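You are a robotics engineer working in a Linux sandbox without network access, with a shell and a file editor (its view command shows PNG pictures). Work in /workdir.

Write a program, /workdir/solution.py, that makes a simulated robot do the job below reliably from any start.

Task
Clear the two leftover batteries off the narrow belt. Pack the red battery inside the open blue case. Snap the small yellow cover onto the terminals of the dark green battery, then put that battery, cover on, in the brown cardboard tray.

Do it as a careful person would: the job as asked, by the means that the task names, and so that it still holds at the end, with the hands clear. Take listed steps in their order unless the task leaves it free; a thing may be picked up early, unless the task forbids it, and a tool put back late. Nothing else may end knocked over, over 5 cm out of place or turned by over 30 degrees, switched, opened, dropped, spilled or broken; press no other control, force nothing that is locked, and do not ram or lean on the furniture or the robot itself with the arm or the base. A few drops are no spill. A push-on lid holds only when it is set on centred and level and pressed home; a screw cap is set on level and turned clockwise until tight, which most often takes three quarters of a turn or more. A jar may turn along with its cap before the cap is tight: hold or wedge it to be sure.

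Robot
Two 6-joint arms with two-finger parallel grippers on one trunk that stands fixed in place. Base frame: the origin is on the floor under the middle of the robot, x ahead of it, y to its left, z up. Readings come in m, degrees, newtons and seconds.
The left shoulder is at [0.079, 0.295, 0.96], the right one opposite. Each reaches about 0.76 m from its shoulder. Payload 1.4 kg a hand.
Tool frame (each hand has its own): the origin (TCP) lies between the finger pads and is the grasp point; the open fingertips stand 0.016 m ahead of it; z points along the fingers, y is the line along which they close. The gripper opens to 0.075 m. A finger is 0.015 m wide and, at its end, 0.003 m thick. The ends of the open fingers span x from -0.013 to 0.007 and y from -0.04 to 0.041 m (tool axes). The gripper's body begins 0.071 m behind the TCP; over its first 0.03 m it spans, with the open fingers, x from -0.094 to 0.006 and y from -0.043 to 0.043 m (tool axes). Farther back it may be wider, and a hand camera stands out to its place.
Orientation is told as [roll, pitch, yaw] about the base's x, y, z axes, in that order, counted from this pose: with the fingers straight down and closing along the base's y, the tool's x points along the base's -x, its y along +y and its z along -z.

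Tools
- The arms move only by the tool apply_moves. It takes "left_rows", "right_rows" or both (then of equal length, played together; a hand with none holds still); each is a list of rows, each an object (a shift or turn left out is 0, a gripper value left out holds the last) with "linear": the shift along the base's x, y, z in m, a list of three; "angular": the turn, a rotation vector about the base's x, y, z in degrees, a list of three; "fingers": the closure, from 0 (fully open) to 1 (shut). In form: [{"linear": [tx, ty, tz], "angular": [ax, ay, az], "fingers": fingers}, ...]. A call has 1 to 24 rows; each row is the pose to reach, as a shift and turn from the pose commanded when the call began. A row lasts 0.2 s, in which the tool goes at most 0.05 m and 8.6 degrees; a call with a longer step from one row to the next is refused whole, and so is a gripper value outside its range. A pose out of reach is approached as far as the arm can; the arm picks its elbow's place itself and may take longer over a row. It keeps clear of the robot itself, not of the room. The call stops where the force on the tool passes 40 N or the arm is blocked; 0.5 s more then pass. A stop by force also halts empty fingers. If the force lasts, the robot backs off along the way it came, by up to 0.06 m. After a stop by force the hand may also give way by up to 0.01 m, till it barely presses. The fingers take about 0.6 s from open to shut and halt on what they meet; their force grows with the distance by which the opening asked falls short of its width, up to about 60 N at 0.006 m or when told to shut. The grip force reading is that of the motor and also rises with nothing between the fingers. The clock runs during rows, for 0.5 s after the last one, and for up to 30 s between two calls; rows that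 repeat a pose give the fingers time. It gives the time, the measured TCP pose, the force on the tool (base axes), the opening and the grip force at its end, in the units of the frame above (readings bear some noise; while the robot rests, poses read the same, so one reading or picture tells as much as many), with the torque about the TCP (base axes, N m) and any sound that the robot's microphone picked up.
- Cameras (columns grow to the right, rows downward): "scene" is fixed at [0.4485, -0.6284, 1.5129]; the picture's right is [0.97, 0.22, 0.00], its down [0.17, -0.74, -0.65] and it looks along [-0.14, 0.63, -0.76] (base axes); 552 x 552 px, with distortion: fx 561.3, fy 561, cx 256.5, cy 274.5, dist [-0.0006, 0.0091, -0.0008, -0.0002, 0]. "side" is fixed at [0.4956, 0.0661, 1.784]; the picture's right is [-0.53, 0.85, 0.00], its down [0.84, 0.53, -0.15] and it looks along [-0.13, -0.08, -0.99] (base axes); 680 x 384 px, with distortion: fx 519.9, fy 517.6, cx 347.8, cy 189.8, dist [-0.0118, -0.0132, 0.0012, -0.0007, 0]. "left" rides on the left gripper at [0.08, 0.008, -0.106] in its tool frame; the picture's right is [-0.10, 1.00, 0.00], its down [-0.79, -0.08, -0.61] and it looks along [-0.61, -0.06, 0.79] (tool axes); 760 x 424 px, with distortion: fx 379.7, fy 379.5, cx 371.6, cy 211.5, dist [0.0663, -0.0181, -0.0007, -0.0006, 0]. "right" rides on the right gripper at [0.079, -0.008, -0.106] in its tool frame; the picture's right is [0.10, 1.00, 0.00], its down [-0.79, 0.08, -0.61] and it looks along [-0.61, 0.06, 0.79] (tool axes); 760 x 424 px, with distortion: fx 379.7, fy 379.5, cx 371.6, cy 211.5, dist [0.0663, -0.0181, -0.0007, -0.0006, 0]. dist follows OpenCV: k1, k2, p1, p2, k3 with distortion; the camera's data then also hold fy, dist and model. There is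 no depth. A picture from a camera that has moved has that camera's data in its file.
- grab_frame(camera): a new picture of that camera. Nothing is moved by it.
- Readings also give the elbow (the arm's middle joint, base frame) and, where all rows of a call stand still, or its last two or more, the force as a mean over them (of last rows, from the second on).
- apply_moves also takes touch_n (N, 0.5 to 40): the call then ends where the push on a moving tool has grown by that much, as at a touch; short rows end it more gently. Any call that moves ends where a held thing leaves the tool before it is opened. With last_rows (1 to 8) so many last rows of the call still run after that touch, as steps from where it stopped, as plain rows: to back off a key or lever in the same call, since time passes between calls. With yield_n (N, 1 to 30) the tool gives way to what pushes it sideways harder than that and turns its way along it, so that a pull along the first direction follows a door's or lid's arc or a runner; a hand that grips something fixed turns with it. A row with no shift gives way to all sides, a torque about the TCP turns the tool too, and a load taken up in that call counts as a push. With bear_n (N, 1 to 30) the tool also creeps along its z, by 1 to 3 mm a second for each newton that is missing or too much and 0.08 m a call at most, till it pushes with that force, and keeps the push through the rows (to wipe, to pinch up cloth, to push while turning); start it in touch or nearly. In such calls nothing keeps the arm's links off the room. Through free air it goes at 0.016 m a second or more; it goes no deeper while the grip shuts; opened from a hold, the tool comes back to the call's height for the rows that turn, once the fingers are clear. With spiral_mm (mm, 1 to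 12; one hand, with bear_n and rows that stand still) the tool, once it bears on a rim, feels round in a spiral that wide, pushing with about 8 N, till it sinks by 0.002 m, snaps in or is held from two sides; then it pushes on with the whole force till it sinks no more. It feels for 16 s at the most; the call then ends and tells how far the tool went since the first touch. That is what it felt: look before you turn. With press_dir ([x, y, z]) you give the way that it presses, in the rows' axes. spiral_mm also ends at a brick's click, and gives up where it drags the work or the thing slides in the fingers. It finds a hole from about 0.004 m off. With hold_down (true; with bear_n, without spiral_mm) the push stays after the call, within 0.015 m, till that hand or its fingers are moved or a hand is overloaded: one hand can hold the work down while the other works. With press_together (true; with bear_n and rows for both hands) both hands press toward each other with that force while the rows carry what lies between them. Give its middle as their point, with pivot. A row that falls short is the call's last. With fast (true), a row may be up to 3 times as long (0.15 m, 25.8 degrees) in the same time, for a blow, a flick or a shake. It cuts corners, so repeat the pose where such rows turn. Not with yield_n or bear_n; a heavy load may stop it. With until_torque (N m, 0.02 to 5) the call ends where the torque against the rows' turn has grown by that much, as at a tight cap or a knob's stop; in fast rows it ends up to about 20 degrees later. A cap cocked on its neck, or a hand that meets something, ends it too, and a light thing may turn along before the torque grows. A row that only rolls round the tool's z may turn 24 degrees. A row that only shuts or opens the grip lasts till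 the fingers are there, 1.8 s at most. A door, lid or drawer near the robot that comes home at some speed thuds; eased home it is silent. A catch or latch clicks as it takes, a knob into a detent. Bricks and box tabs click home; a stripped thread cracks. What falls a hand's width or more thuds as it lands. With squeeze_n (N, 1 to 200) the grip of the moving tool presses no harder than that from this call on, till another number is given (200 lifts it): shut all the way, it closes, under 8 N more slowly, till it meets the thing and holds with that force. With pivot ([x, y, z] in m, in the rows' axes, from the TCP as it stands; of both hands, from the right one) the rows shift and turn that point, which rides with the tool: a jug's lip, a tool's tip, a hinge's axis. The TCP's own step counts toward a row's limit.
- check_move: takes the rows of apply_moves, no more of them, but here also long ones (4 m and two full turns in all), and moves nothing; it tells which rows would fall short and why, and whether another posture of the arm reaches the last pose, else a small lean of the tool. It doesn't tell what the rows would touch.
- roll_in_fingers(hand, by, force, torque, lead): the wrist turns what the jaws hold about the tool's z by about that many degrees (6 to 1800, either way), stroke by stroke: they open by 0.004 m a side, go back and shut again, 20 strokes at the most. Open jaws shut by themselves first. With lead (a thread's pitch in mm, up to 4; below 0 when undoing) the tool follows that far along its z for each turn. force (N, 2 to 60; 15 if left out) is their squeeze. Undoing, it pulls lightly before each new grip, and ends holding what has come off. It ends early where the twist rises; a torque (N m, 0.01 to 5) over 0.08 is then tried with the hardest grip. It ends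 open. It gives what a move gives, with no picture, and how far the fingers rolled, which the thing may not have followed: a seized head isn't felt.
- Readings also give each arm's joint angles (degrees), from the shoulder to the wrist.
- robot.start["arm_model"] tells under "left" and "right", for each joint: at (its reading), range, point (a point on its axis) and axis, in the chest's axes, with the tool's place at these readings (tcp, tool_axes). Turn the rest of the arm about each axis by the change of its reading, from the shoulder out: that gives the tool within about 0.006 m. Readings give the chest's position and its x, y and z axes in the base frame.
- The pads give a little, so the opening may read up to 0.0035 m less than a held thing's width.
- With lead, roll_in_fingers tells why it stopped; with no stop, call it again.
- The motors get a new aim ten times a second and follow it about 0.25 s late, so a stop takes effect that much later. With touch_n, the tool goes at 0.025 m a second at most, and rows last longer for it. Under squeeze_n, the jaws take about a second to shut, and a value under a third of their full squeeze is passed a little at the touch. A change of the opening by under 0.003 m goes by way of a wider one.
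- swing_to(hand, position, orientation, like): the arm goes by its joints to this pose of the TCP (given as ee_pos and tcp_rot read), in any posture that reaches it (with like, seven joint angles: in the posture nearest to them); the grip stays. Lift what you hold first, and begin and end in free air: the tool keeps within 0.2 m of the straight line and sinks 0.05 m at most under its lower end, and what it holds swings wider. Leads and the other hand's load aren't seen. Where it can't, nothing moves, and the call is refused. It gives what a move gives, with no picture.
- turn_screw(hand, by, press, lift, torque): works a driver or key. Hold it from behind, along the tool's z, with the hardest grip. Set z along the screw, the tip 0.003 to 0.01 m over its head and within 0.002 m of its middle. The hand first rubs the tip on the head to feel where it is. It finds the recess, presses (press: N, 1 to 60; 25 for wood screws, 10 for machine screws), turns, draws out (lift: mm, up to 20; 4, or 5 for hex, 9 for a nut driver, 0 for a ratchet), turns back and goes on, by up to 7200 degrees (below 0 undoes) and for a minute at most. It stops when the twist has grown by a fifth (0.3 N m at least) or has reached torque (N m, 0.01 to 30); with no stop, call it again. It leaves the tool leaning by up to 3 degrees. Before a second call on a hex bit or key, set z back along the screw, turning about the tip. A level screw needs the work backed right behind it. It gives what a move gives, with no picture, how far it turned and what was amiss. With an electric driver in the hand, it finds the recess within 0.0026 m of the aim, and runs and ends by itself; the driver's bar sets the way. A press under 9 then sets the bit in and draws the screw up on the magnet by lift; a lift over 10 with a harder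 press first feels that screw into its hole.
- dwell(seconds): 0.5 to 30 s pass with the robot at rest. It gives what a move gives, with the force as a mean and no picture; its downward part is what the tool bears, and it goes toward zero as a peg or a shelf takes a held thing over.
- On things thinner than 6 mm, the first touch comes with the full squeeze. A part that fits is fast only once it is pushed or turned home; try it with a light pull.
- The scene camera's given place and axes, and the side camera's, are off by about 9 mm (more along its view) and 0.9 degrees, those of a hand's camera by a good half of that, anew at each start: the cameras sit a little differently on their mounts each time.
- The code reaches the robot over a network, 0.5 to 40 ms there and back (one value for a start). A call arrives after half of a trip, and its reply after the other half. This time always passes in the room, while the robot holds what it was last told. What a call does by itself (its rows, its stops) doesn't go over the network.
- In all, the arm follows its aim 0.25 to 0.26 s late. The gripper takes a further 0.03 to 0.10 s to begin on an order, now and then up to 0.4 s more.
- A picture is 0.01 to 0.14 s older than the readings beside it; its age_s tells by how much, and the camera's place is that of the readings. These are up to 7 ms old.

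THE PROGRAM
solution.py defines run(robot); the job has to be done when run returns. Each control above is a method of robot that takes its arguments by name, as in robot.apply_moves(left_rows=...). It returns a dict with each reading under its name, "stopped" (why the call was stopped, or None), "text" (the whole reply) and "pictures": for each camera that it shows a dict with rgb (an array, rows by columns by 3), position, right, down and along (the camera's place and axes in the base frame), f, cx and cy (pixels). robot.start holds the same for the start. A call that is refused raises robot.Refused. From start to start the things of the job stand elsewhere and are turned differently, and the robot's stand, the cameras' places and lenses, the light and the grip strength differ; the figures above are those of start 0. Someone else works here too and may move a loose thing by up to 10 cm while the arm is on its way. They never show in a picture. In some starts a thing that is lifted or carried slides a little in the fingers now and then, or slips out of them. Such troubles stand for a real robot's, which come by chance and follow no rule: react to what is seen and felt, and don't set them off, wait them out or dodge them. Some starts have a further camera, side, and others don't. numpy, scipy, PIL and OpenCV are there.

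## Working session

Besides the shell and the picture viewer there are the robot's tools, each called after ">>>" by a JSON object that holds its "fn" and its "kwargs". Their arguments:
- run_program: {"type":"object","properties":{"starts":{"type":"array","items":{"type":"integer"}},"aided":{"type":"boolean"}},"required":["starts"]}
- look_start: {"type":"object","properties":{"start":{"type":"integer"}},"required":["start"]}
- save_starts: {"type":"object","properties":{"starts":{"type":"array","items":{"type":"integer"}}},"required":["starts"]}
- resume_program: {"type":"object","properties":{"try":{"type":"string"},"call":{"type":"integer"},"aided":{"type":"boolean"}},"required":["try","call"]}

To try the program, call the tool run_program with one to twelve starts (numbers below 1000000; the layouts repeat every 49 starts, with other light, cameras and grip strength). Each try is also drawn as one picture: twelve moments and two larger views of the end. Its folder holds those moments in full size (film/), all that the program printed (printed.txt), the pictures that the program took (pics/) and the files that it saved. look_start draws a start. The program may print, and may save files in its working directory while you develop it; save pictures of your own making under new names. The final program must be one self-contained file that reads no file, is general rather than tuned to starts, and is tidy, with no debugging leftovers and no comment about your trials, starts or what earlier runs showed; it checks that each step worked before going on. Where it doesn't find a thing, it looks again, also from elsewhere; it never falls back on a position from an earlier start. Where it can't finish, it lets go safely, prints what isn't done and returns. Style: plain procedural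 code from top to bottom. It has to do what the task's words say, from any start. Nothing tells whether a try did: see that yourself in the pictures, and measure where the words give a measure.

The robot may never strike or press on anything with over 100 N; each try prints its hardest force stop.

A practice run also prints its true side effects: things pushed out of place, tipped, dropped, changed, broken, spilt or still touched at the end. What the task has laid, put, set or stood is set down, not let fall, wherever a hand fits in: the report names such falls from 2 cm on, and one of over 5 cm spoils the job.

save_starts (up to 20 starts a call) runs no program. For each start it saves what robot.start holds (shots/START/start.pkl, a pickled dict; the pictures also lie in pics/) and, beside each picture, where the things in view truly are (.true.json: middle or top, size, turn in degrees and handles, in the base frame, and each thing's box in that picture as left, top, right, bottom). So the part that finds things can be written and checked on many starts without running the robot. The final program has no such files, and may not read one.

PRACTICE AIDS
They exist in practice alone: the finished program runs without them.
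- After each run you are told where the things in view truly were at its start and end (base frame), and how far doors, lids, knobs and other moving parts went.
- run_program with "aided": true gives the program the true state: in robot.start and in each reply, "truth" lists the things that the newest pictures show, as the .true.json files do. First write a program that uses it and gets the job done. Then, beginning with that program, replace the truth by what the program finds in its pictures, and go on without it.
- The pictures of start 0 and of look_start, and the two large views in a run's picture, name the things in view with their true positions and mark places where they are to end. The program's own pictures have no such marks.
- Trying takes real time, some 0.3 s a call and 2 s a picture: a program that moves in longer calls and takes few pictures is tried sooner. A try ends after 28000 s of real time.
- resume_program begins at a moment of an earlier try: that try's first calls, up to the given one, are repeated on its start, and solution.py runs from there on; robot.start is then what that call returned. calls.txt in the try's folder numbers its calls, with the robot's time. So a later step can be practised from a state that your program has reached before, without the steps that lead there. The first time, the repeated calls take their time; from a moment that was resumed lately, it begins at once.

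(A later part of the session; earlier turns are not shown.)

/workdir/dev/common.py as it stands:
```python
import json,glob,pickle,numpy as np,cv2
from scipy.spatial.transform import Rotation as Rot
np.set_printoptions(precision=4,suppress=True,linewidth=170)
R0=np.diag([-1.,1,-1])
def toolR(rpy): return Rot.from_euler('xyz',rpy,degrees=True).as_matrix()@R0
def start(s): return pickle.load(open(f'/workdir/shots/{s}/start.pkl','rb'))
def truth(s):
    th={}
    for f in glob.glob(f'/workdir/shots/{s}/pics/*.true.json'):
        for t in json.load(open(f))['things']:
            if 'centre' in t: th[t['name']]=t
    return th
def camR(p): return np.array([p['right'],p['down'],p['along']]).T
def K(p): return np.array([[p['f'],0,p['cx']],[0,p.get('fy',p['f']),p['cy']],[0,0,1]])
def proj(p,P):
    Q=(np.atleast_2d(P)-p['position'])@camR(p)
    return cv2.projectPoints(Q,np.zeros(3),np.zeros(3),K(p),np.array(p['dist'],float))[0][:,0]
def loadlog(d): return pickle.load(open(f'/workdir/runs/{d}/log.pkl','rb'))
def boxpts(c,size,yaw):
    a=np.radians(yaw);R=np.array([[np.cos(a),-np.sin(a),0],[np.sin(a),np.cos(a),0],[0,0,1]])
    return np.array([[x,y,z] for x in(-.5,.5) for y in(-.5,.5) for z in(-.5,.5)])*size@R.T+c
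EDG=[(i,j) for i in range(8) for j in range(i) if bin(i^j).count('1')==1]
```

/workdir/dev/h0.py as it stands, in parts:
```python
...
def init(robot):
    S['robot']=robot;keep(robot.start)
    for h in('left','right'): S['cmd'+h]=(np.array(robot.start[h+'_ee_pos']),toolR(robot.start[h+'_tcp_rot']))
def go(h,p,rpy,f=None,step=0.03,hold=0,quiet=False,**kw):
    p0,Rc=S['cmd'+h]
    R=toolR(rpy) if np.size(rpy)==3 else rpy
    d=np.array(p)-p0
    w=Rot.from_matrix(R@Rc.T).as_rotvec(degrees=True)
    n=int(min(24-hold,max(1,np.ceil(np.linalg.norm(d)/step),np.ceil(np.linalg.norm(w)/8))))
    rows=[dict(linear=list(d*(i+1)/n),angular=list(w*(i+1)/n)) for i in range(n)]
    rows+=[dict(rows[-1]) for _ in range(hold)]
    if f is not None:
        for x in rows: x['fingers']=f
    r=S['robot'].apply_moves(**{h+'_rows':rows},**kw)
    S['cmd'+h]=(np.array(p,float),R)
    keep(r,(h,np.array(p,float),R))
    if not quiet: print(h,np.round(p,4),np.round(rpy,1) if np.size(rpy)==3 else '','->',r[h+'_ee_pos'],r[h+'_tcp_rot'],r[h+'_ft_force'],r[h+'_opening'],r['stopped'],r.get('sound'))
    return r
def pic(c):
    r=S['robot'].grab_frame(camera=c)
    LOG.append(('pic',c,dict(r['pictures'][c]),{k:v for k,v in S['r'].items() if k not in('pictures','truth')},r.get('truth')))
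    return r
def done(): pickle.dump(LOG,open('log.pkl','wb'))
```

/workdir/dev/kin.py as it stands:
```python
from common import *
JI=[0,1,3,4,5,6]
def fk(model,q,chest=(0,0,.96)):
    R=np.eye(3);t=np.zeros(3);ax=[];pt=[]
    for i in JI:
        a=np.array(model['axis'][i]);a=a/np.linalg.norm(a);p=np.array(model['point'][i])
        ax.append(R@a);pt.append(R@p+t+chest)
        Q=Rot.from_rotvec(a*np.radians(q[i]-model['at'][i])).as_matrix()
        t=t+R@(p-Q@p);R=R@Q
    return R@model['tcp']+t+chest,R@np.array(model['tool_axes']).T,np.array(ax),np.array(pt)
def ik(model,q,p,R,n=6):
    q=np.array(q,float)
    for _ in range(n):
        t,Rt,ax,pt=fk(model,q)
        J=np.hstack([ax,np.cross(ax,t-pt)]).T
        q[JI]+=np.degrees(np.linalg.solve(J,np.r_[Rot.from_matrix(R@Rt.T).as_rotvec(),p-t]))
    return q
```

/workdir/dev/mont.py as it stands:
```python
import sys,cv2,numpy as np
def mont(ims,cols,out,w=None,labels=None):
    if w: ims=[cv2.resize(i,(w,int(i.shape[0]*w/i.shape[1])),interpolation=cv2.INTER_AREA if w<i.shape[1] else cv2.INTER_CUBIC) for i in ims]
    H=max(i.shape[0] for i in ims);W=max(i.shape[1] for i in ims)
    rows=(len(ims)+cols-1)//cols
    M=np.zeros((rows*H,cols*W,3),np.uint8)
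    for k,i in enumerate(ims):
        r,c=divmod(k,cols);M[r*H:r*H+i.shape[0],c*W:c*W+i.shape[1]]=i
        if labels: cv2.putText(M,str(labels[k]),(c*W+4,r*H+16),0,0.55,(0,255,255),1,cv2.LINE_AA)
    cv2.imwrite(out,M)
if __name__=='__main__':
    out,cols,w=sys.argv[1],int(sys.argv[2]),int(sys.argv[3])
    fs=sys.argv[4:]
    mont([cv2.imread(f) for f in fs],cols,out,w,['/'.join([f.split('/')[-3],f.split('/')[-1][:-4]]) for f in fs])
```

>>> {"fn": "run_program", "kwargs": {"starts": [0,22], "aided": true}}

```text
start 0: the program ran to its end; ended at 76 s after 91 calls; force stops 0; side effects: none; picture: runs/005_start0/film.png
truly, at the start (base frame, m): block battery middle [0.483, 0.078, 0.744], turned 78.0 degrees; blue battery case top [0.448, 0.31, 0.738], turned 75.0 degrees; used battery middle [0.432, 0.109, 0.759], turned 100.0 degrees; shipping tray top [0.47, -0.254, 0.739], turned -89.0 degrees; terminal cover middle [0.42, -0.05, 0.741], turned -90.0 degrees; battery case middle [0.448, 0.31, 0.748], turned 75.0 degrees; shipping tray middle [0.47, -0.254, 0.77], turned -89.0 degrees; tape measure middle [0.65, -0.04, 0.768], turned -90.0 degrees
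truly, at the end (base frame, m): block battery middle [0.483, 0.078, 0.744], turned 78.0 degrees; blue battery case top [0.448, 0.31, 0.738], turned 75.0 degrees; used battery middle [0.432, 0.109, 0.759], turned 100.0 degrees; shipping tray top [0.47, -0.254, 0.739], turned -89.0 degrees; terminal cover middle [0.42, -0.05, 0.741], turned -90.0 degrees; tape measure middle [0.65, -0.04, 0.768], turned -90.0 degrees; battery case middle [0.448, 0.31, 0.748], turned 75.0 degrees; shipping tray middle [0.47, -0.254, 0.77], turned -89.0 degrees
ight_tcp_rot: [-0.1, -0.3, -0.3]
right_ft_force: [2.9, 0.0, 1.0]
right_torque: [-0.04, -0.07, -0.05]
right_opening: 0.0221
right_grasp_force: 0.0
right_joint angles: [-5.0, -5.2, 0.0, 110.0, 74.9, 90.1, -4.7]
right_elbow: [0.056, -0.2997, 1.2229]
left joints allow a turn about the tool's z of: [130.0, -110.0]
chest position: [-0.0001, 0.0001, 0.9603]
chest axes: [[1.0, 0.0, 0.0], [0.0, 1.0, 0.0], [0.0, 0.0, 1.0]] ['stopped', 'text', 'time', 'left_ee_pos', 'left_tcp_rot', 'left_ft_force', 'left_torque', 'left_opening', 'left_grasp_force', 'left_joint angles', 'left_elbow', 'left hand out of reach, approached as far as the arm can', 'right_ee_pos', 'right_tcp_rot', 'right_ft_force', 'right_torque', 'right_opening', 'right_grasp_force', 'right_joint angles', 'right_elbow', "left joints allow a turn about the tool's z of", 'chest position', 'chest axes', 'truth', 'pictures']
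{'stopped': None, 'text': 'left hand would fall short: row 1 (row 1: joint 4 at its end (1 is at the shoulder); short by 0.099 m and 0.0 degrees; no clear posture reaches the last pose from here; it does with the tool turned by [-11.0, -28.0, 0.0] degrees about the base axes)', 'left hand would fall short': 'row 1 (row 1: joint 4 at its end (1 is at the shoulder); short by 0.099 m and 0.0 degrees; no clear posture reaches the last pose from here; it does with the tool turned by [-11.0, -28.0, 0.0] degrees about the base axes)', 'truth': [{'name': 'block battery', 'centre': [0.483, 0.078, 0.744], 'size': [0.026, 0.048, 0.017], 'yaw': 78.0, 'tilt': 0, 'foot_top_z': [0.735, 0.752]}, {'name': 'blue battery case', 'top': [0.448, 0.31, 0.738], 'size': [0.12, 0.058], 'yaw': 75.0}, {'name': 'used battery', 'centre': [0.432, 0.109, 0.759], 'size': [0.026, 0.017, 0.048], 'yaw': 100.0, 'tilt': 0, 'foot_top_z': [0.735, 0.783]}, {'name': 'shipping tray', 'top': [0.47, -0.254, 0.739], 'size': [0.188, 0.148], 'yaw': -89.0}, {'name': 'terminal cover', 'centre': [0.42, -0.05, 0.741], 'size': [0.026, 0.014, 0.012], 'yaw': -90.0, 'tilt': 0, 'foot_top_z': [0.735, 0.747]}, {'name': 'tape measure', 'centre': [0.65, -0.04, 0.768], 'size': [0.072, 0.032, 0.067], 'yaw': -90.0, 'tilt': 1, 'foot_top_z': [0.735, 0.802]}, {'name': 'battery case', 'centre': [0.448, 0.31, 0.748], 'size': [0.128, 0.066, 0.026], 'yaw': 75.0, 'tilt': 0, 'foot_top_z': [0.735, 0.761]}, {'name': 'shipping tray', 'centre': [0.47, -0.254, 0.77], 'size': [0.2, 0.16, 0.07], 'yaw': -89.0, 'tilt': 0, 'foot_top_z': [0.735, 0.805]}], 'pictures': {}}

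start 22: the program ran to its end; ended at 78 s after 91 calls; force stops 0; side effects: none; picture: runs/005_start22/film.png
truly, at the start (base frame, m): block battery middle [0.418, 0.189, 0.744], turned 69.0 degrees; blue battery case top [0.438, 0.357, 0.739], turned 27.0 degrees; used battery middle [0.447, 0.056, 0.759], turned -56.0 degrees; shipping tray top [0.462, -0.228, 0.739], turned -91.0 degrees; terminal cover middle [0.42, -0.05, 0.741], turned -90.0 degrees; battery case middle [0.438, 0.357, 0.749], turned 27.0 degrees; shipping tray middle [0.462, -0.228, 0.77], turned -91.0 degrees
truly, at the end (base frame, m): block battery middle [0.418, 0.189, 0.744], turned 69.0 degrees; blue battery case top [0.438, 0.357, 0.739], turned 27.0 degrees; used battery middle [0.447, 0.056, 0.759], turned -56.0 degrees; shipping tray top [0.462, -0.228, 0.739], turned -91.0 degrees; terminal cover middle [0.42, -0.05, 0.741], turned -90.0 degrees; shipping tray middle [0.462, -0.228, 0.77], turned -91.0 degrees; battery case middle [0.438, 0.357, 0.749], turned 27.0 degrees; tape measure middle [0.823, 0.15, 0.768], turned -90.0 degrees
ght_tcp_rot: [-0.2, -0.7, -0.3]
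right_ft_force: [2.4, -0.1, 1.6]
right_torque: [-0.06, -0.04, -0.06]
right_opening: 0.0221
right_grasp_force: 0.0
right_joint angles: [-2.2, -6.0, 0.0, 111.8, 73.5, 90.2, -1.9]
right_elbow: [0.0518, -0.3, 1.223]
left joints allow a turn about the tool's z of: [130.0, -110.0]
chest position: [0.0001, 0.0001, 0.9599]
chest axes: [[1.0, 0.0, 0.0], [0.0, 1.0, 0.0], [0.0, 0.0, 1.0]] ['stopped', 'text', 'time', 'left_ee_pos', 'left_tcp_rot', 'left_ft_force', 'left_torque', 'left_opening', 'left_grasp_force', 'left_joint angles', 'left_elbow', 'left hand out of reach, approached as far as the arm can', 'right_ee_pos', 'right_tcp_rot', 'right_ft_force', 'right_torque', 'right_opening', 'right_grasp_force', 'right_joint angles', 'right_elbow', "left joints allow a turn about the tool's z of", 'chest position', 'chest axes', 'truth', 'pictures']
{'stopped': None, 'text': 'left hand would fall short: row 1 (row 1: joint 4 at its end (1 is at the shoulder); short by 0.099 m and 0.0 degrees; no clear posture reaches the last pose from here; it does with the tool turned by [-10.0, -28.0, 0.0] degrees about the base axes)', 'left hand would fall short': 'row 1 (row 1: joint 4 at its end (1 is at the shoulder); short by 0.099 m and 0.0 degrees; no clear posture reaches the last pose from here; it does with the tool turned by [-10.0, -28.0, 0.0] degrees about the base axes)', 'truth': [{'name': 'block battery', 'centre': [0.418, 0.189, 0.744], 'size': [0.026, 0.048, 0.017], 'yaw': 69.0, 'tilt': 0, 'foot_top_z': [0.735, 0.752]}, {'name': 'blue battery case', 'top': [0.438, 0.357, 0.739], 'size': [0.12, 0.058], 'yaw': 27.0}, {'name': 'used battery', 'centre': [0.447, 0.056, 0.759], 'size': [0.026, 0.017, 0.048], 'yaw': -56.0, 'tilt': 0, 'foot_top_z': [0.735, 0.783]}, {'name': 'shipping tray',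 'top': [0.462, -0.228, 0.739], 'size': [0.188, 0.148], 'yaw': -91.0}, {'name': 'terminal cover', 'centre': [0.42, -0.05, 0.741], 'size': [0.026, 0.014, 0.012], 'yaw': -90.0, 'tilt': 0, 'foot_top_z': [0.735, 0.747]}, {'name': 'shipping tray', 'centre': [0.462, -0.228, 0.77], 'size': [0.2, 0.16, 0.07], 'yaw': -91.0, 'tilt': 0, 'foot_top_z': [0.735, 0.805]}, {'name': 'battery case', 'centre': [0.438, 0.357, 0.749], 'size': [0.128, 0.066, 0.026], 'yaw': 27.0, 'tilt': 0, 'foot_top_z': [0.735, 0.762]}, {'name': 'tape measure', 'centre': [0.823, 0.15, 0.768], 'size': [0.072, 0.032, 0.067], 'yaw': -90.0, 'tilt': 1, 'foot_top_z': [0.735, 0.802]}], 'pictures': {}}
```

```bash
cd /workdir/dev && head -22 ../runs/005_start0/printed.txt | cut -c1-170; python3 - <<'E'
from kin import *
from mont import mont
st=start(0);L=loadlog('005_start0');M=st['arm_model']['right']
mv=[x for x in L if x[0]=='move' and x[1] and x[1][0]=='right']
for x in mv[6:62]:
    r=x[2];q=r['right_joint angles'];qm=ik(M,q,r['right_ee_pos'],toolR(r['right_tcp_rot']));qc=ik(M,q,x[1][1],x[1][2])
    print(((x[1][1]-[.5,-.03,.84])*1e3).round(1),((np.array(r['right_ee_pos'])-[.5,-.03,.84])*1e3).round(1),(qc-qm)[JI].round(2),r['right_ft_force'])
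P=[x[2]['rgb'][:,:,::-1] for x in L if x[0]=='pic']
mont([P[i] for i in(5,6,7,3)],2,'m.png')
E
```

```text
right [ 0.5  -0.03  0.84] [0 0 0] -> [0.4574, -0.0486, 0.8653] [-0.6, 1.3, 0.1] [-5.5, -3.4, -0.7] 0.075 None None
right [ 0.5  -0.03  0.84] [0 0 0] -> [0.4592, -0.0479, 0.8573] [-0.7, 1.4, 0.1] [6.9, 4.2, -1.5] 0.075 None None
right [ 0.5  -0.03  0.84] [0 0 0] -> [0.4596, -0.0483, 0.8574] [-0.6, 1.4, 0.1] [6.0, 3.3, -0.9] 0.053 None None
right [ 0.5  -0.03  0.84] [0 0 0] -> [0.4597, -0.0482, 0.8574] [-0.6, 1.4, 0.0] [6.0, 2.9, -1.9] 0.0301 None None
right [ 0.5  -0.03  0.84] [0 0 0] -> [0.4619, -0.0472, 0.8653] [0.0, 0.4, 0.0] [2.7, 0.8, -0.6] 0.011 None None
right [ 0.5  -0.03  0.84] [0 0 0] -> [0.4614, -0.0474, 0.8637] [-0.1, 0.5, 0.0] [3.0, 2.1, -0.8] 0.0 None None
right [ 0.5  -0.03  0.84] [0 0 0] -> [0.4613, -0.0475, 0.8637] [-0.1, 0.5, 0.0] [2.8, 1.8, -0.3] 0.0221 None None
right [ 0.42 -0.    0.9 ] [0 0 0] -> [0.3853, -0.0215, 0.9236] [0.2, 0.0, 0.3] [2.0, 2.3, 0.9] 0.0221 None None
left [0.42 0.2  0.92] [  0   0 -90] -> [0.4192, 0.2024, 0.9211] [0.0, -0.2, -89.4] [-3.3, 2.2, -1.0] 0.075 None None
left [0.42 0.13 0.85] [  0 -35 -90] -> [0.4228, 0.1288, 0.8536] [0.8, -34.7, -90.7] [-1.4, 0.4, 2.1] 0.075 None None
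left [0.42 0.09 0.84] [  0 -40 -90] -> [0.4218, 0.0917, 0.8442] [0.7, -39.6, -90.5] [-0.3, 0.6, 1.4] 0.075 None None
left [0.42 0.2  0.92] [  0   0 -60] -> [0.4195, 0.2002, 0.9206] [0.2, -0.5, -60.6] [-4.2, 1.3, -1.1] 0.075 None None
right [ 0.3  -0.3   0.95] [0 0 0] -> [0.265, -0.3217, 0.978] [-0.1, -0.4, -0.3] [3.5, 0.2, 2.0] 0.0221 None None
left [0.5  0.   0.84] [0 0 0] -> [0.4724, 0.0719, 0.8719] [-0.1, -1.0, -21.4] [-5.7, 3.8, -0.3] 0.075 None None
left [0.5  0.   0.84] [0 0 0] -> [0.4724, 0.0719, 0.8719] [-0.1, -1.0, -21.4] [-5.0, 3.7, 0.2] 0.075 None None
left [0.5  0.   0.84] [0 0 0] -> [0.4719, 0.0721, 0.8728] [-0.2, -1.0, -21.5] [-4.6, 3.3, 0.3] 0.053 None None
left [0.5  0.   0.84] [0 0 0] -> [0.4724, 0.072, 0.8709] [-0.2, -0.8, -21.5] [-0.6, -0.4, 1.3] 0.0301 None None
left [0.5  0.   0.84] [0 0 0] -> [0.4714, 0.0721, 0.8718] [-0.1, -0.5, -21.5] [-2.9, 1.9, 0.0] 0.011 None None
left [0.5  0.   0.84] [0 0 0] -> [0.4699, 0.0735, 0.8636] [-0.1, 0.1, -21.4] [4.3, -1.5, 0.0] 0.0 None None
left [ 0.62 -0.15  0.9 ] [0 0 0] -> [0.4717, 0.0719, 0.8692] [-0.2, -0.7, -21.5] [-5.8, 5.3, 0.0] 0.0 None None
time: 76.5
left_ee_pos: [0.4717, 0.0719, 0.8692]
[0. 0. 0.] [-38.7 -17.5  23.7] [  -0.35   55.48 -106.37   50.41    0.16   -0.35] [2.8, 1.8, -0.3]
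[  0.   0. -10.] [-37.1 -16.8  20.4] [  -0.36  304.74 -598.14  293.89    0.06   -0.36] [1.0, 0.7, -0.5]
[  0.   0. -12.] [-38.2 -17.3  18.9] [ -0.35  18.88 -27.98   9.29   0.12  -0.35] [-5.8, -2.0, -1.8]
[  0.   0. -14.] [-37.6 -17.3  18.5] [ -0.32 -80.91 174.91 -93.6    0.11  -0.32] [-1.5, -0.1, 0.7]
[  0.   0. -12.] [-37.  -17.   20.4] [  -0.3  -695.97 1396.58 -700.29    0.16   -0.3 ] [1.8, 2.0, 0.3]
[  0.   0. -10.] [-37.3 -17.2  20.4] [   -0.33 -1575.63  3216.87 -1640.98     0.08    -0.33] [-4.5, -2.4, -0.6]
[ 0.  0. -8.] [-36.1 -16.5  22.9] [ -0.33 -13.36  36.3  -22.45   0.06  -0.33] [2.4, 1.7, 1.0]
[ 0.  0. -6.] [-37.5 -16.6  23.5] [  -0.4   370.87 -767.47  396.66    0.09   -0.3 ] [-8.1, -4.6, -0.3]
[ 0.  0. -4.] [-36.9 -16.9  24.7] [-0.32  0.8   6.59 -7.21  0.12 -0.32] [-1.3, -1.3, 0.2]
[ 0.  0. -2.] [-36.3 -16.8  27.9] [-0.31  6.99 -5.62 -1.1   0.08 -0.31] [-1.7, -0.2, -0.2]
[0. 0. 0.] [-37.5 -17.5  25.2] [ -0.27  39.03 -72.29  33.14   0.19  -0.27] [-0.3, 1.6, -1.0]
[ 0.  0. -2.] [-37.2 -17.8  23.7] [ -0.24  -9.36  26.23 -16.91   0.14  -0.34] [0.1, 1.3, 0.0]
[ 0.  0. -4.] [-36.7 -17.9  23.1] [ -0.19  19.3  -31.24  12.04   0.17  -0.29] [0.7, 0.5, 0.4]
[ 0.  0. -6.] [-38.4 -18.6  18.5] [  -0.22  361.74 -719.67  357.67    0.15   -0.32] [-2.9, -1.4, -1.0]
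[ 0.  0. -8.] [-36.7 -17.9  20.9] [ -0.2   49.19 -92.26  43.26   0.12  -0.3 ] [-7.5, -4.5, -0.8]
[  0.   0. -10.] [-35.8 -16.9  21. ] [ -0.25  16.87 -24.04   7.71   0.15  -0.25] [7.4, 4.0, 0.6]
[  0.   0. -10.] [-35.8 -17.3  20.6] [  -0.2   392.95 -770.94  378.54    0.15   -0.3 ] [0.3, 1.1, 0.9]
[  0.   0. -10.] [-35.9 -17.3  20.5] [  -0.21  393.03 -771.14  378.65    0.15   -0.31] [-0.1, 1.2, 0.8]
[ -0.5   0.8 -10. ] [-35.9 -17.1  20.5] [   -0.14 -1512.16  2975.14 -1462.44     0.15    -0.14] [5.5, 3.8, 1.0]
[ -1.    1.6 -10. ] [-36.6 -15.8  20.4] [   -0.21 -1569.59  3511.47 -1941.34     0.15    -0.11] [3.3, 1.6, 0.9]
[ -1.5   2.4 -10. ] [-36.8 -16.   20. ] [  -0.12 -369.1   763.85 -394.34    0.11   -0.02] [1.1, -0.1, 1.2]
[ -2.    3.2 -10. ] [-37.3 -15.9  19.9] [  -0.04  264.73 -533.13  268.72    0.16    0.06] [-9.4, -5.8, -0.8]
[ -2.5   4.  -10. ] [-37.8 -15.8  18.2] [    0.01 -1435.15  2879.07 -1443.73     0.12     0.11] [-7.6, -4.7, -0.4]
[ -3.    4.8 -10. ] [-38.5 -15.5  17.1] [   0.02  124.42 -246.62  122.48    0.08    0.12] [0.4, -0.1, -0.8]
[ -3.5   5.6 -10. ] [-38.3 -14.6  18.1] [    0.03   741.93 -1476.63   734.97     0.08     0.23] [-2.8, -2.2, 0.5]
[ -4.    6.4 -10. ] [-38.3 -14.6  18.1] [    0.13   725.6  -1443.14   717.8      0.08     0.33] [-1.8, -2.1, 0.1]
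[ -4.5   7.2 -10. ] [-39.  -13.5  17.8] [  0.11  41.2  -76.21  35.33   0.16   0.31] [1.5, -0.6, 1.1]
[ -5.   8. -10.] [-39.8 -12.3  17.7] [    0.05   671.31 -2050.13  1379.14     0.16     0.25] [-0.6, -1.1, 0.0]
[ -4.5   7.2 -10. ] [-39.8 -12.6  17.8] [   -0.03   740.92 -1474.23   733.5      0.12     0.17] [-3.8, -2.3, -0.6]
[ -4.    6.4 -10. ] [-39.7 -13.   18.1] [  -0.07  321.92 -633.84  312.24    0.16    0.03] [0.0, 0.6, 0.7]
[ -3.5   5.6 -10. ] [-39.6 -13.3  18.1] [   -0.16   858.83 -1542.76   684.2      0.07    -0.06] [0.2, 0.3, -0.3]
[ -3.    4.8 -10. ] [-39.3 -13.8  18. ] [  -0.18  380.27 -750.2   370.2     0.07   -0.18] [1.8, 1.3, 1.1]
[ -2.5   4.  -10. ] [-39.3 -14.7  17.4] [ -0.17  -5.39  18.97 -13.4    0.12  -0.27] [1.9, 2.3, 0.9]
[ -2.    3.2 -10. ] [-39.3 -14.7  17.4] [ -0.27  -6.33  20.92 -14.4    0.12  -0.37] [2.7, 1.1, 0.2]
[ -1.5   2.4 -10. ] [-39.  -15.2  17.4] [ -0.3  -21.    51.04 -29.85   0.12  -0.4 ] [1.1, 1.5, -0.2]
[ -1.    1.6 -10. ] [-38.6 -15.9  17.1] [ -0.29  20.06 -33.11  13.15   0.17  -0.39] [-5.7, -3.2, 0.3]
[ -0.5   0.8 -10. ] [-37.8 -16.7  17.3] [-0.28  7.89 -8.23  0.53  0.12 -0.38] [0.5, 1.1, 0.5]
[  0.   0. -10.] [-37.6 -16.9  17.3] [ -0.35  18.85 -30.71  12.04   0.12  -0.45] [1.5, 0.9, -0.2]
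[  0.5  -0.8 -10. ] [-37.1 -18.1  17.4] [ -0.3   10.18 -13.4    3.41   0.12  -0.5 ] [0.8, 0.7, 0.4]
[  1.   -1.6 -10. ] [-36.4 -19.2  17.4] [   -0.25 -1778.73  3648.76 -1869.85     0.13    -0.35] [7.5, 4.8, 1.0]
[  1.8  -1.1 -10. ] [-36.1 -19.4  18.2] [   -0.21 -1115.12  2274.01 -1158.7      0.13    -0.31] [-6.3, -3.0, -1.4]
[  2.6  -0.6 -10. ] [-34.4 -18.4  20.2] [ -0.22  -4.28  17.58 -12.89   0.11  -0.32] [-9.1, -4.6, -0.8]
[  3.4  -0.1 -10. ] [-32.8 -17.6  21. ] [-0.21  1.    6.73 -7.1   0.1  -0.3 ] [-2.7, -1.0, -0.1]
[  4.2   0.4 -10. ] [-32.  -17.5  22. ] [-0.15 -0.34  9.96 -8.85  0.14 -0.25] [4.2, 3.6, 1.0]
[  5.    0.9 -10. ] [-32.4 -17.2  20.9] [-0.2   2.66  3.53 -5.64  0.15 -0.3 ] [-0.9, -0.6, 0.6]
[  5.8   1.4 -10. ] [-31.1 -16.3  22.4] [ -0.21  18.2  -27.93  10.5    0.14  -0.31] [0.2, 0.2, 0.2]
[  6.6   1.9 -10. ] [-31.  -16.6  22.1] [ -0.17  16.68 -24.85   8.94   0.14  -0.27] [-2.9, -2.4, 1.6]
[  7.4   2.4 -10. ] [-31.  -16.6  22.1] [ -0.17  16.53 -24.49   8.73   0.14  -0.27] [-3.0, -1.5, 0.6]
[  6.6   1.9 -10. ] [-31.6 -17.   19.5] [-0.16  6.85 -5.22 -1.09  0.15 -0.26] [0.2, 0.9, -0.2]
[  5.8   1.4 -10. ] [-34.3 -18.6  12.6] [  -0.18 -331.98  707.12 -375.32    0.1    -0.28] [-0.8, -1.3, -1.6]
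[  5.    0.9 -10. ] [-35.1 -19.4  11.8] [ -0.14   9.18 -11.89   2.32   0.11  -0.24] [-1.9, -1.1, -1.8]
[  4.2   0.4 -10. ] [-35.6 -19.4  11.2] [  -0.18   75.28 -147.45   71.77    0.11   -0.28] [0.8, 0.6, -1.0]
[  3.4  -0.1 -10. ] [-35.8 -19.5  11.1] [ -0.18  31.85 -58.36  26.11   0.11  -0.28] [2.7, 2.8, -1.3]
[  2.6  -0.6 -10. ] [-37.6 -20.3  10. ] [  -0.22  167.62 -336.76  168.61    0.07   -0.32] [3.0, 1.7, -0.1]
[  1.8  -1.1 -10. ] [-38.2 -20.9  10.3] [ -0.2   41.09 -77.66  36.04   0.07  -0.3 ] [3.3, 3.2, -1.0]
[  1.   -1.6 -10. ] [-39.2 -21.5  10.1] [-0.18  0.69  4.71 -6.03  0.12 -0.28] [4.7, 2.6, -0.1]
```

View /workdir/dev/m.png

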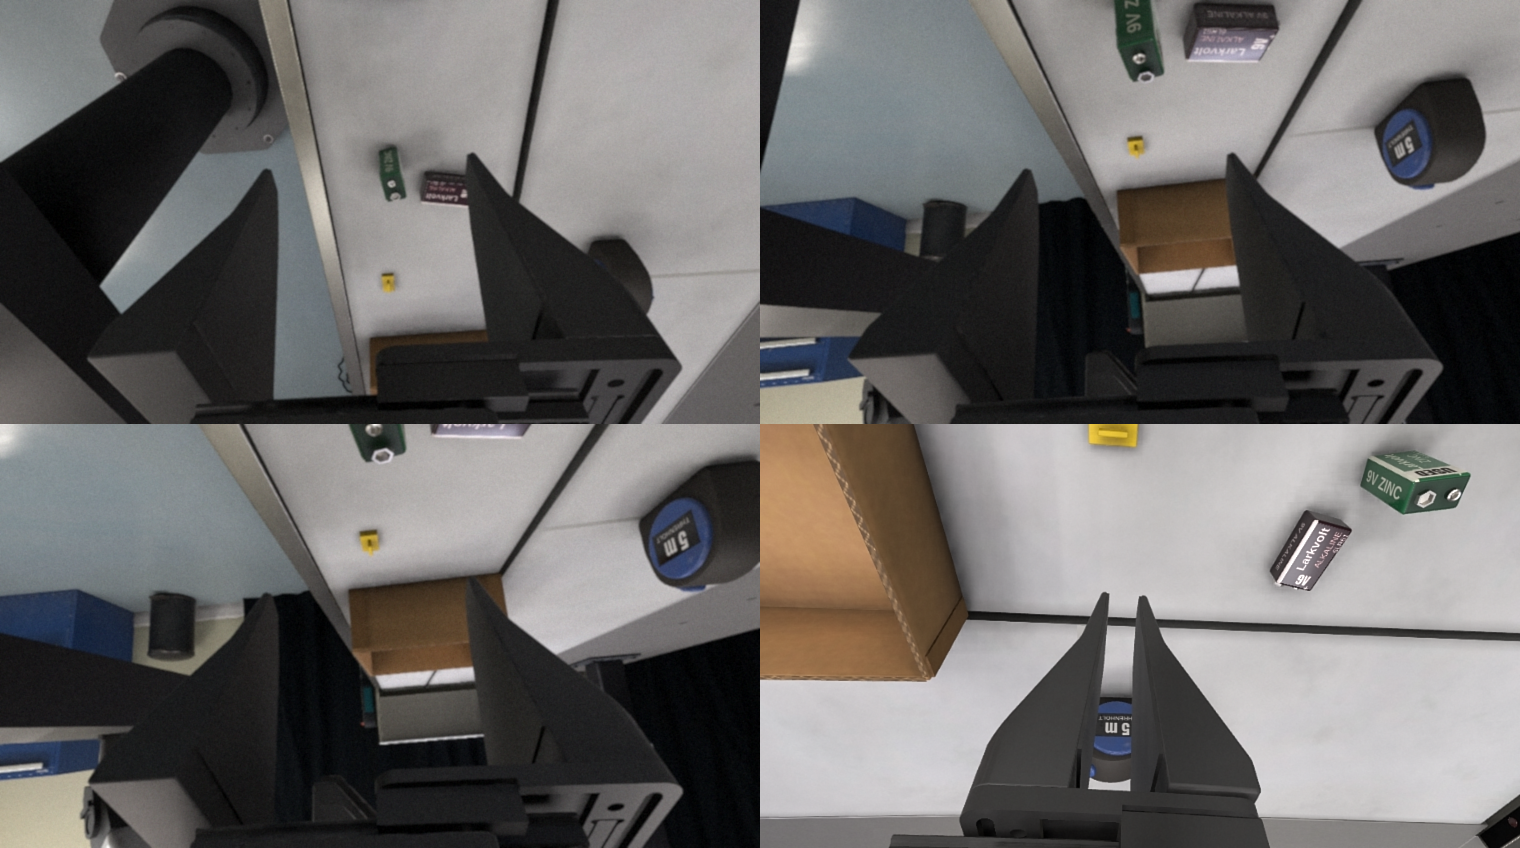

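```bash
cd /workdir/dev && python3 - <<'E'
from kin import *
st=start(0);M=st['arm_model']['right']
t,R,ax,pt=fk(M,[0,0,0,90,90,90,0]);print(t,R,ax,pt,sep='\n')
t,R,ax,pt=fk(st['arm_model']['left'],[0,0,0,90,90,90,0]);print(t,R,ax,pt,sep='\n')
for s in(1,2,3): t,R,ax,pt=fk(start(s)['arm_model']['right'],[0,0,0,90,90,90,0]);print(t,pt[3],pt[5])
for tilt in(0,10,20,30,45):
    P=[]
    for a in range(-20,119,2):
        for b in range(25,170,2):
            c=180-tilt-a-b
            if abs(c)<=85: P.append([*fk(M,[0,a,0,b,c,90,0])[0],b])
    P=np.array(P)
    print(tilt,[(z,(P[(abs(P[:,2]-z)<.005)&(P[:,3]>=e),0].max()-.06).round(3).item()) for e in(35,50) for z in(.75,.8,.85,.9,.95)])
E
cd .. && cat dev/h0.py - > solution.py <<'E'
def run(robot):
    init(robot)
    go('left',[.3,.36,.98],[0,0,0],quiet=True)
    P=np.array([.44,-.07,.82]);A=[0,0,30]
    go('right',P,A,hold=2)
    for f in(0,.3,.6,.85,1):
        go('right',P,A,f=f,hold=3);pic('right')
    go('right',P,A,f=.7,hold=3)
    for d in([0,0,-.01],[0,0,-.002],[0,0,-.002],[0,0,.002],[0,0,.002],[0,0,.002],[0,0,.002],[0,0,.002],[0,0,.002],[0,0,.002],[0,0,-.002],[0,0,-.002],[0,0,-.002],[0,0,-.002],[0,0,-.002],[0,0,0],[0,0,0])+([-.0005,.0008,0],)*7+([.0005,-.0008,0],)*7+([.0008,.0005,0],)*6+([-.0008,-.0005,0],)*6:
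        P=P+d;go('right',P,A,quiet=True)
    for i in range(6): r=robot.dwell(seconds=.5);print(r['right_ee_pos'],r['right_ft_force'])
    go('right',[.42,-.03,.80],[0,0,0],hold=2)
    for p,rpy in(([.42,.2,.92],[0,0,-90]),([.42,.13,.85],[0,-35,-90]),([.42,.09,.84],[0,-45,-90]),([.42,.2,.92],[0,0,-60])):
        r=go('left',p,rpy,hold=2);pic('left')
    go('right',[.42,-.05,.9],[0,0,0])
    go('right',[.3,-.3,.95],[0,0,0])
    P=np.array([.44,.1,.84]);A=[0,0,-50]
    go('left',P,A,hold=2)
    for f in(0,.3,.6,.85,1):
        go('left',P,A,f=f,hold=3);pic('left')
    done()
E
sed -i 's/if not quiet: print/if not quiet or len(r)>23: print/' solution.py
```

```text
[ 0.281  -0.3     1.0437]
[[-1.     -0.     -0.0001]
 [ 0.      1.     -0.    ]
 [ 0.     -0.     -1.    ]]
[[ 0.      0.      1.    ]
 [-0.      1.      0.    ]
 [-0.      1.      0.    ]
 [-0.      1.     -0.    ]
 [-1.     -0.      0.0001]
 [-0.0001 -0.     -1.    ]]
[[ 0.06   -0.3     0.9191]
 [ 0.0799 -0.3     0.96  ]
 [ 0.0801 -0.3     1.224 ]
 [ 0.325  -0.3     1.284 ]
 [ 0.3645 -0.3     1.21  ]
 [ 0.325  -0.3     1.1747]]
[0.281  0.3    1.0437]
[[-1.     -0.0001 -0.0001]
 [-0.0002  1.      0.    ]
 [ 0.0001  0.     -1.    ]]
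[[ 0.      0.     -1.    ]
 [-0.      1.      0.    ]
 [-0.      1.     -0.    ]
 [-0.      1.     -0.    ]
 [ 1.      0.      0.    ]
 [ 0.0001 -0.      1.    ]]
[[0.06   0.3    0.9191]
 [0.08   0.3    0.96  ]
 [0.08   0.3    1.224 ]
 [0.325  0.3    1.284 ]
 [0.3645 0.3    1.21  ]
 [0.325  0.3    1.1747]]
[ 0.281  -0.3     1.0436] [ 0.325  -0.3     1.2839] [ 0.325  -0.3     1.1746]
[ 0.281  -0.3     1.0437] [ 0.325 -0.3    1.284] [ 0.325  -0.3     1.1747]
[ 0.281  -0.3     1.0437] [ 0.325  -0.2999  1.2841] [ 0.325  -0.3     1.1748]
0 [(0.75, 0.482), (0.8, 0.476), (0.85, 0.465), (0.9, 0.449), (0.95, 0.409), (0.75, 0.464), (0.8, 0.458), (0.85, 0.447), (0.9, 0.43), (0.95, 0.409)]
10 [(0.75, 0.525), (0.8, 0.519), (0.85, 0.507), (0.9, 0.49), (0.95, 0.468), (0.75, 0.507), (0.8, 0.5), (0.85, 0.489), (0.9, 0.473), (0.95, 0.444)]
20 [(0.75, 0.567), (0.8, 0.561), (0.85, 0.55), (0.9, 0.534), (0.95, 0.513), (0.75, 0.549), (0.8, 0.543), (0.85, 0.532), (0.9, 0.515), (0.95, 0.494)]
30 [(0.75, 0.607), (0.8, 0.605), (0.85, 0.595), (0.9, 0.58), (0.95, 0.56), (0.75, 0.591), (0.8, 0.587), (0.85, 0.577), (0.9, 0.562), (0.95, 0.536)]
45 [(0.75, 0.664), (0.8, 0.663), (0.85, 0.656), (0.9, 0.647), (0.95, 0.63), (0.75, 0.645), (0.8, 0.643), (0.85, 0.636), (0.9, 0.624), (0.95, 0.607)]
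```

>>> {"fn": "run_program", "kwargs": {"starts": [0]}}

```text
start 0: the program ran to its end; ended at 74 s after 84 calls; force stops 0; side effects: none; picture: runs/006_start0/film.png
truly, at the start (base frame, m): block battery middle [0.483, 0.078, 0.744], turned 78.0 degrees; blue battery case top [0.448, 0.31, 0.738], turned 75.0 degrees; used battery middle [0.432, 0.109, 0.759], turned 100.0 degrees; shipping tray top [0.47, -0.254, 0.739], turned -89.0 degrees; terminal cover middle [0.42, -0.05, 0.741], turned -90.0 degrees; battery case middle [0.448, 0.31, 0.748], turned 75.0 degrees; shipping tray middle [0.47, -0.254, 0.77], turned -89.0 degrees; tape measure middle [0.65, -0.04, 0.768], turned -90.0 degrees
truly, at the end (base frame, m): block battery middle [0.483, 0.078, 0.744], turned 78.0 degrees; used battery middle [0.432, 0.109, 0.759], turned 100.0 degrees; shipping tray top [0.47, -0.254, 0.739], turned -89.0 degrees; terminal cover middle [0.42, -0.05, 0.741], turned -90.0 degrees; battery case middle [0.448, 0.31, 0.748], turned 75.0 degrees; shipping tray middle [0.47, -0.254, 0.77], turned -89.0 degrees; tape measure middle [0.65, -0.04, 0.768], turned -90.0 degrees
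truly, parts that move: infeed start button slides from 0 (shut) to 3 (open) mm: -0 at the start, -0 to -0 on the way, -0 at the end
0.3, 0.0, 0.9] 0.053 None None
right [ 0.44 -0.07  0.82] [ 0  0 30] -> [0.4402, -0.0692, 0.8232] [0.0, -0.5, 29.6] [1.4, 1.2, 1.1] 0.0301 None None
right [ 0.44 -0.07  0.82] [ 0  0 30] -> [0.4402, -0.0694, 0.8232] [0.1, -0.4, 29.7] [0.1, 0.5, 1.0] 0.011 None None
right [ 0.44 -0.07  0.82] [ 0  0 30] -> [0.4399, -0.0694, 0.8232] [-0.1, -0.3, 29.8] [-1.9, -1.3, 1.6] 0.0 None None
right [ 0.44 -0.07  0.82] [ 0  0 30] -> [0.4401, -0.0696, 0.8232] [0.0, -0.3, 29.7] [-3.8, -1.9, 0.3] 0.0221 None None
right [ 0.44 -0.07  0.81] [ 0  0 30] -> [0.4414, -0.0693, 0.8157] [0.0, -0.4, 29.8] [-1.4, -1.3, 0.5] 0.0221 None None
right [ 0.44 -0.07  0.81] [ 0  0 30] -> [0.4414, -0.0693, 0.8156] [0.0, -0.4, 29.8] [-2.4, 0.3, 1.5] 0.0221 None None
[0.4384, -0.0703, 0.806] [3.0, 3.2, -0.7]
[0.4384, -0.0704, 0.806] [4.1, 2.0, -0.7]
[0.4384, -0.0704, 0.806] [4.4, 2.2, -0.1]
[0.4384, -0.0704, 0.8061] [3.7, 3.6, -0.7]
[0.4384, -0.0704, 0.8061] [3.0, 2.8, -0.4]
[0.4384, -0.0704, 0.8061] [3.9, 2.8, -0.5]
right [ 0.42 -0.03  0.8 ] [0 0 0] -> [0.4205, -0.0328, 0.7982] [-0.3, 0.5, 0.3] [2.9, 0.3, -0.4] 0.0221 None None
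left [0.42 0.2  0.92] [  0   0 -90] -> [0.4183, 0.2012, 0.9227] [0.2, -0.2, -89.4] [-0.6, -0.2, -0.2] 0.075 None None
left [0.42 0.13 0.85] [  0 -35 -90] -> [0.4209, 0.1272, 0.8533] [0.5, -34.9, -90.4] [0.1, -1.0, 0.7] 0.075 None None
left [0.42 0.09 0.84] [  0 -45 -90] -> [0.4238, 0.0906, 0.8444] [0.9, -45.0, -90.6] [-0.1, 0.0, 1.7] 0.075 None None
left [0.42 0.2  0.92] [  0   0 -60] -> [0.4194, 0.1997, 0.9215] [0.1, -0.3, -60.4] [-4.7, 1.7, -0.6] 0.075 None None
right [ 0.42 -0.05  0.9 ] [0 0 0] -> [0.4173, -0.0505, 0.8909] [-0.7, 1.2, 0.1] [-5.5, -2.2, -2.6] 0.0221 None None
right [ 0.3  -0.3   0.95] [0 0 0] -> [0.3025, -0.2991, 0.9481] [-0.2, -0.2, -0.2] [4.9, 1.2, 0.0] 0.0221 None None
left [0.44 0.1  0.84] [  0   0 -50] -> [0.4412, 0.1019, 0.8429] [0.0, -0.1, -50.3] [-4.5, 3.0, 0.1] 0.075 None None
left [0.44 0.1  0.84] [  0   0 -50] -> [0.4412, 0.1018, 0.8429] [0.0, -0.1, -50.3] [-4.7, 2.7, -0.3] 0.075 None None
left [0.44 0.1  0.84] [  0   0 -50] -> [0.4417, 0.1014, 0.8428] [0.0, -0.3, -50.0] [-3.3, 1.9, 0.9] 0.053 None None
left [0.44 0.1  0.84] [  0   0 -50] -> [0.4422, 0.1009, 0.8428] [0.1, -0.5, -50.0] [0.1, 0.5, 0.8] 0.0301 None None
left [0.44 0.1  0.84] [  0   0 -50] -> [0.4426, 0.1008, 0.8428] [0.0, -0.3, -50.0] [-0.5, 0.3, 1.6] 0.011 None None
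left [0.44 0.1  0.84] [  0   0 -50] -> [0.4425, 0.1006, 0.8407] [0.0, -0.4, -50.0] [0.5, 0.4, 0.6] 0.0 None None
```

```bash
cd /workdir/dev && python3 - <<'E'
from kin import *
from mont import mont
st=start(0);L=loadlog('006_start0');M=st['arm_model']['right']
mv=[x for x in L if x[0]=='move' and x[1] and x[1][0]=='right']
o=np.array([.44,-.07,.82])
for x in mv[6:50]:
    r=x[2];q=r['right_joint angles'];qm=ik(M,q,r['right_ee_pos'],toolR(r['right_tcp_rot']));qc=ik(M,q,x[1][1],x[1][2])
    print(((x[1][1]-o)*1e3).round(1),((np.array(r['right_ee_pos'])-o)*1e3).round(1),(qc-qm)[JI].round(2),r['right_ft_force'])
P=[x[2]['rgb'][:,:,::-1] for x in L if x[0]=='pic']
mont([(255*(P[i]/255)**.6).astype(np.uint8) for i in(6,7)],2,'m.png')
E
```

```text
[0. 0. 0.] [0.1 0.4 3.2] [-0.01  0.49 -0.13 -0.06 -0.01 -0.31] [-3.8, -1.9, 0.3]
[  0.   0. -10.] [ 1.2  1.2 -2.2] [-0.03  1.03 -0.01 -0.22 -0.02 -0.33] [-2.1, -0.9, 2.5]
[  0.   0. -12.] [ 1.   1.  -4.2] [-0.02  1.    0.04 -0.34 -0.02 -0.32] [0.5, -0.1, 1.2]
[  0.   0. -14.] [ 0.8  1.  -7.4] [-0.03  0.72  0.25 -0.47 -0.01 -0.33] [-1.1, -0.5, 2.3]
[  0.   0. -12.] [ 0.8  0.9 -7.1] [-0.02  0.62  0.04 -0.17 -0.01 -0.32] [-0.3, 0.1, -0.2]
[  0.   0. -10.] [ 0.3  0.  -7.1] [ 0.05  0.5  -0.22  0.02 -0.01 -0.35] [-8.0, -5.2, -0.7]
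[ 0.  0. -8.] [-0.2 -0.1 -6.7] [ 0.03  0.28 -0.21  0.03 -0.   -0.37] [-5.0, -2.7, -0.3]
[ 0.  0. -6.] [-0.7  0.  -5.1] [-0.02  0.24 -0.24  0.    0.   -0.32] [-4.3, -2.8, -0.4]
[ 0.  0. -4.] [-1.  -0.4 -4.5] [ 0.02  0.03 -0.21 -0.02  0.01 -0.38] [-4.6, -3.7, -0.4]
[ 0.  0. -2.] [-0.7  0.  -2.7] [-0.01  0.01 -0.2   0.09  0.   -0.31] [-2.9, -2.5, -0.7]
[0. 0. 0.] [-1.2 -0.5 -2.3] [-0.   -0.27 -0.1  -0.04  0.01 -0.2 ] [-2.7, -1.4, -1.8]
[ 0.  0. -2.] [-0.8 -0.4 -2.6] [ 0.02 -0.16  0.11 -0.25  0.01 -0.28] [-3.2, -2.1, -0.7]
[ 0.  0. -4.] [-0.4 -0.6 -2.5] [ 0.06  0.02  0.27 -0.49  0.   -0.24] [0.4, -0.2, 0.1]
[ 0.  0. -6.] [ 0.3 -0.5 -4. ] [ 0.09  0.25 -0.   -0.15 -0.   -0.21] [-3.2, -2.4, 0.2]
[ 0.  0. -8.] [ 0.8  0.2 -4. ] [ 0.05  0.27  0.45 -0.52 -0.   -0.25] [-0.8, -0.1, 0.3]
[  0.   0. -10.] [ 1.8  0.3 -4.5] [ 0.1   0.36  0.67 -0.63 -0.01 -0.2 ] [-6.2, -3.6, 1.0]
[  0.   0. -10.] [ 1.4  0.7 -4.3] [ 0.03  0.41  0.61 -0.63 -0.01 -0.17] [-1.4, -1.3, 0.5]
[  0.   0. -10.] [ 1.4  0.7 -4.4] [ 0.03  0.4   0.6  -0.61 -0.01 -0.17] [-2.4, 0.3, 1.5]
[ -0.5   0.8 -10. ] [ 1.2  1.  -4.7] [ 0.1   0.52  0.33 -0.35 -0.01 -0.1 ] [0.6, 0.2, 0.6]
[ -1.    1.6 -10. ] [ 0.8  1.7 -4.7] [ 0.11  0.38  0.59 -0.56 -0.01  0.01] [-0.5, 0.0, 1.8]
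[ -1.5   2.4 -10. ] [ 0.7  1.9 -4.9] [ 0.19  0.36  0.58 -0.53 -0.01  0.09] [-0.6, 0.8, 3.1]
[ -2.    3.2 -10. ] [ 0.2  2.7 -4.8] [ 0.18  0.36  0.59 -0.55 -0.01  0.18] [-1.4, -1.4, 0.2]
[ -2.5   4.  -10. ] [-0.3  3.1 -4.9] [ 0.21  0.42  0.46 -0.48 -0.01  0.31] [-0.8, -1.3, 1.4]
[ -3.    4.8 -10. ] [-0.6  3.6 -5. ] [ 0.25  0.41  0.45 -0.46 -0.01  0.36] [-1.8, -0.7, 1.5]
[ -3.5   5.6 -10. ] [-0.7  4.6 -4.9] [ 0.25  0.41  0.49 -0.4  -0.01  0.45] [-2.3, -1.7, 0.4]
[ -3.    4.8 -10. ] [-0.7  4.5 -5. ] [ 0.15  0.42  0.44 -0.37 -0.01  0.35] [-0.9, -1.0, -0.5]
[ -2.5   4.  -10. ] [-0.5  4.2 -5. ] [ 0.09  0.42  0.45 -0.37 -0.01  0.19] [0.1, -1.2, 0.5]
[ -2.    3.2 -10. ] [-0.3  3.6 -5.4] [ 0.05  0.44  0.31 -0.26 -0.01  0.15] [0.5, 0.7, 1.2]
[ -1.5   2.4 -10. ] [-0.4  3.1 -5.9] [-0.01  0.39  0.28 -0.27 -0.01 -0.01] [-3.8, -1.9, 1.3]
[ -1.    1.6 -10. ] [ 0.1  2.4 -5.4] [-0.01  0.41  0.37 -0.37 -0.01 -0.11] [-2.3, -0.3, 0.1]
[ -0.5   0.8 -10. ] [ 0.2  2.3 -5.5] [-0.1   0.52  0.14 -0.16 -0.01 -0.2 ] [0.8, 0.3, 1.1]
[  0.   0. -10.] [ 0.9  1.8 -5.9] [-0.12  0.4   0.28 -0.18 -0.01 -0.22] [4.8, 3.0, 1.8]
[  0.8   0.5 -10. ] [ 0.7  1.3 -6.4] [-0.08  0.65 -0.33  0.08 -0.01 -0.18] [-5.3, -3.3, 0.3]
[  1.6   1.  -10. ] [ 0.7  1.5 -6.4] [-0.1   0.91 -0.82  0.31 -0.01 -0.2 ] [-5.6, -2.8, -0.1]
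[  2.4   1.5 -10. ] [ 1.5  1.7 -7.1] [-0.07  0.92 -1.    0.48 -0.01 -0.17] [-5.5, -2.1, 1.2]
[  3.2   2.  -10. ] [ 2.7  2.5 -6.4] [-0.07  0.81 -0.64  0.23 -0.01 -0.17] [-7.3, -4.6, 0.2]
[  4.    2.5 -10. ] [ 4.4  3.4 -5.9] [-0.06  0.67 -0.25  0.08 -0.01 -0.16] [-6.0, -4.0, -0.2]
[  4.8   3.  -10. ] [ 4.9  3.8 -6.2] [-0.07  0.76 -0.48  0.22 -0.01 -0.17] [-6.1, -2.9, 0.3]
[  4.    2.5 -10. ] [ 4.6  4.2 -5.8] [-0.14  0.63 -0.13  0.1  -0.01 -0.14] [3.4, 2.9, 0.6]
[  3.2   2.  -10. ] [ 2.9  2.6 -8.5] [-0.07  0.35 -0.28  0.13 -0.   -0.17] [2.5, 1.1, 0.9]
[  2.4   1.5 -10. ] [ 2.8  2.5 -8.6] [-0.07  0.09  0.19 -0.08 -0.   -0.17] [0.4, 2.0, -0.2]
[  1.6   1.  -10. ] [  0.5   1.1 -11.1] [-0.07 -0.2   0.06 -0.17  0.01 -0.17] [2.6, 1.1, 0.1]
[  0.8   0.5 -10. ] [ -0.1   0.7 -12.1] [-0.06 -0.46  0.32 -0.26  0.01 -0.16] [3.8, 2.1, -0.5]
[  0.   0. -10.] [ -1.6  -0.3 -14. ] [-0.05 -0.72  0.31 -0.29  0.01 -0.15] [4.1, 3.4, -0.3]
```

View /workdir/dev/m.png

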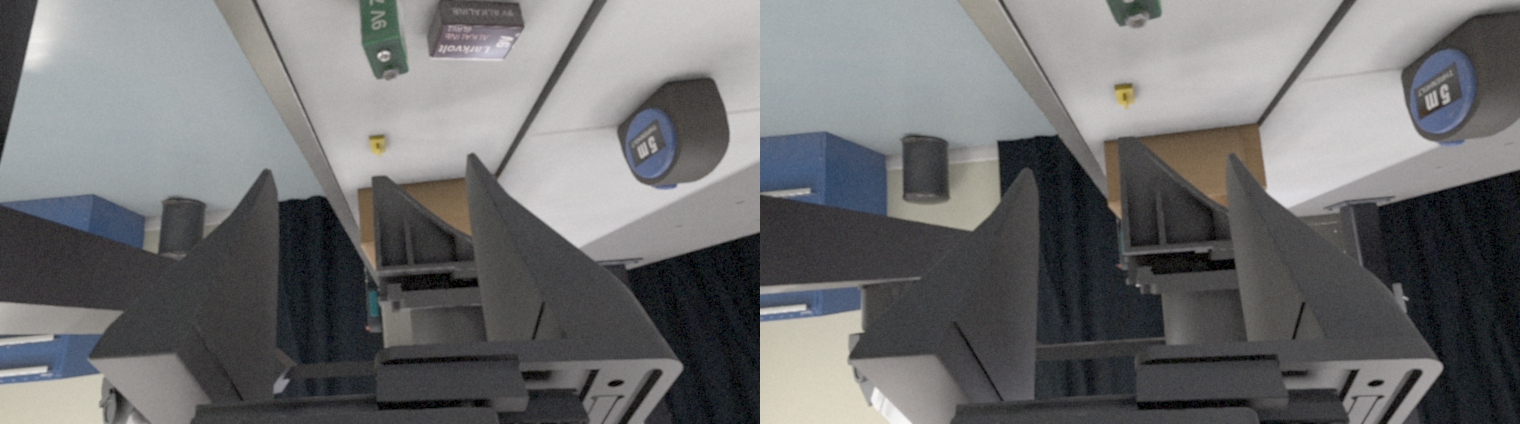

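```bash
cd /workdir/dev && python3 - <<'E'
from kin import *
from mont import mont
L=loadlog('006_start0')
P=[x[2]['rgb'][:,:,::-1] for x in L if x[0]=='pic']
def c(i,x,y,r,g=.6): return cv2.resize((255*(P[i][y-r:y+r,x-r:x+r]/255)**g).astype(np.uint8),(480,480),interpolation=cv2.INTER_CUBIC)
mont([c(7,410,200,80),c(3,365,220,60),c(0,240,205,60),c(0,480,225,60),c(4,365,220,60),c(12,365,200,60)],3,'m.png')
E
```

```text
(no output)
```

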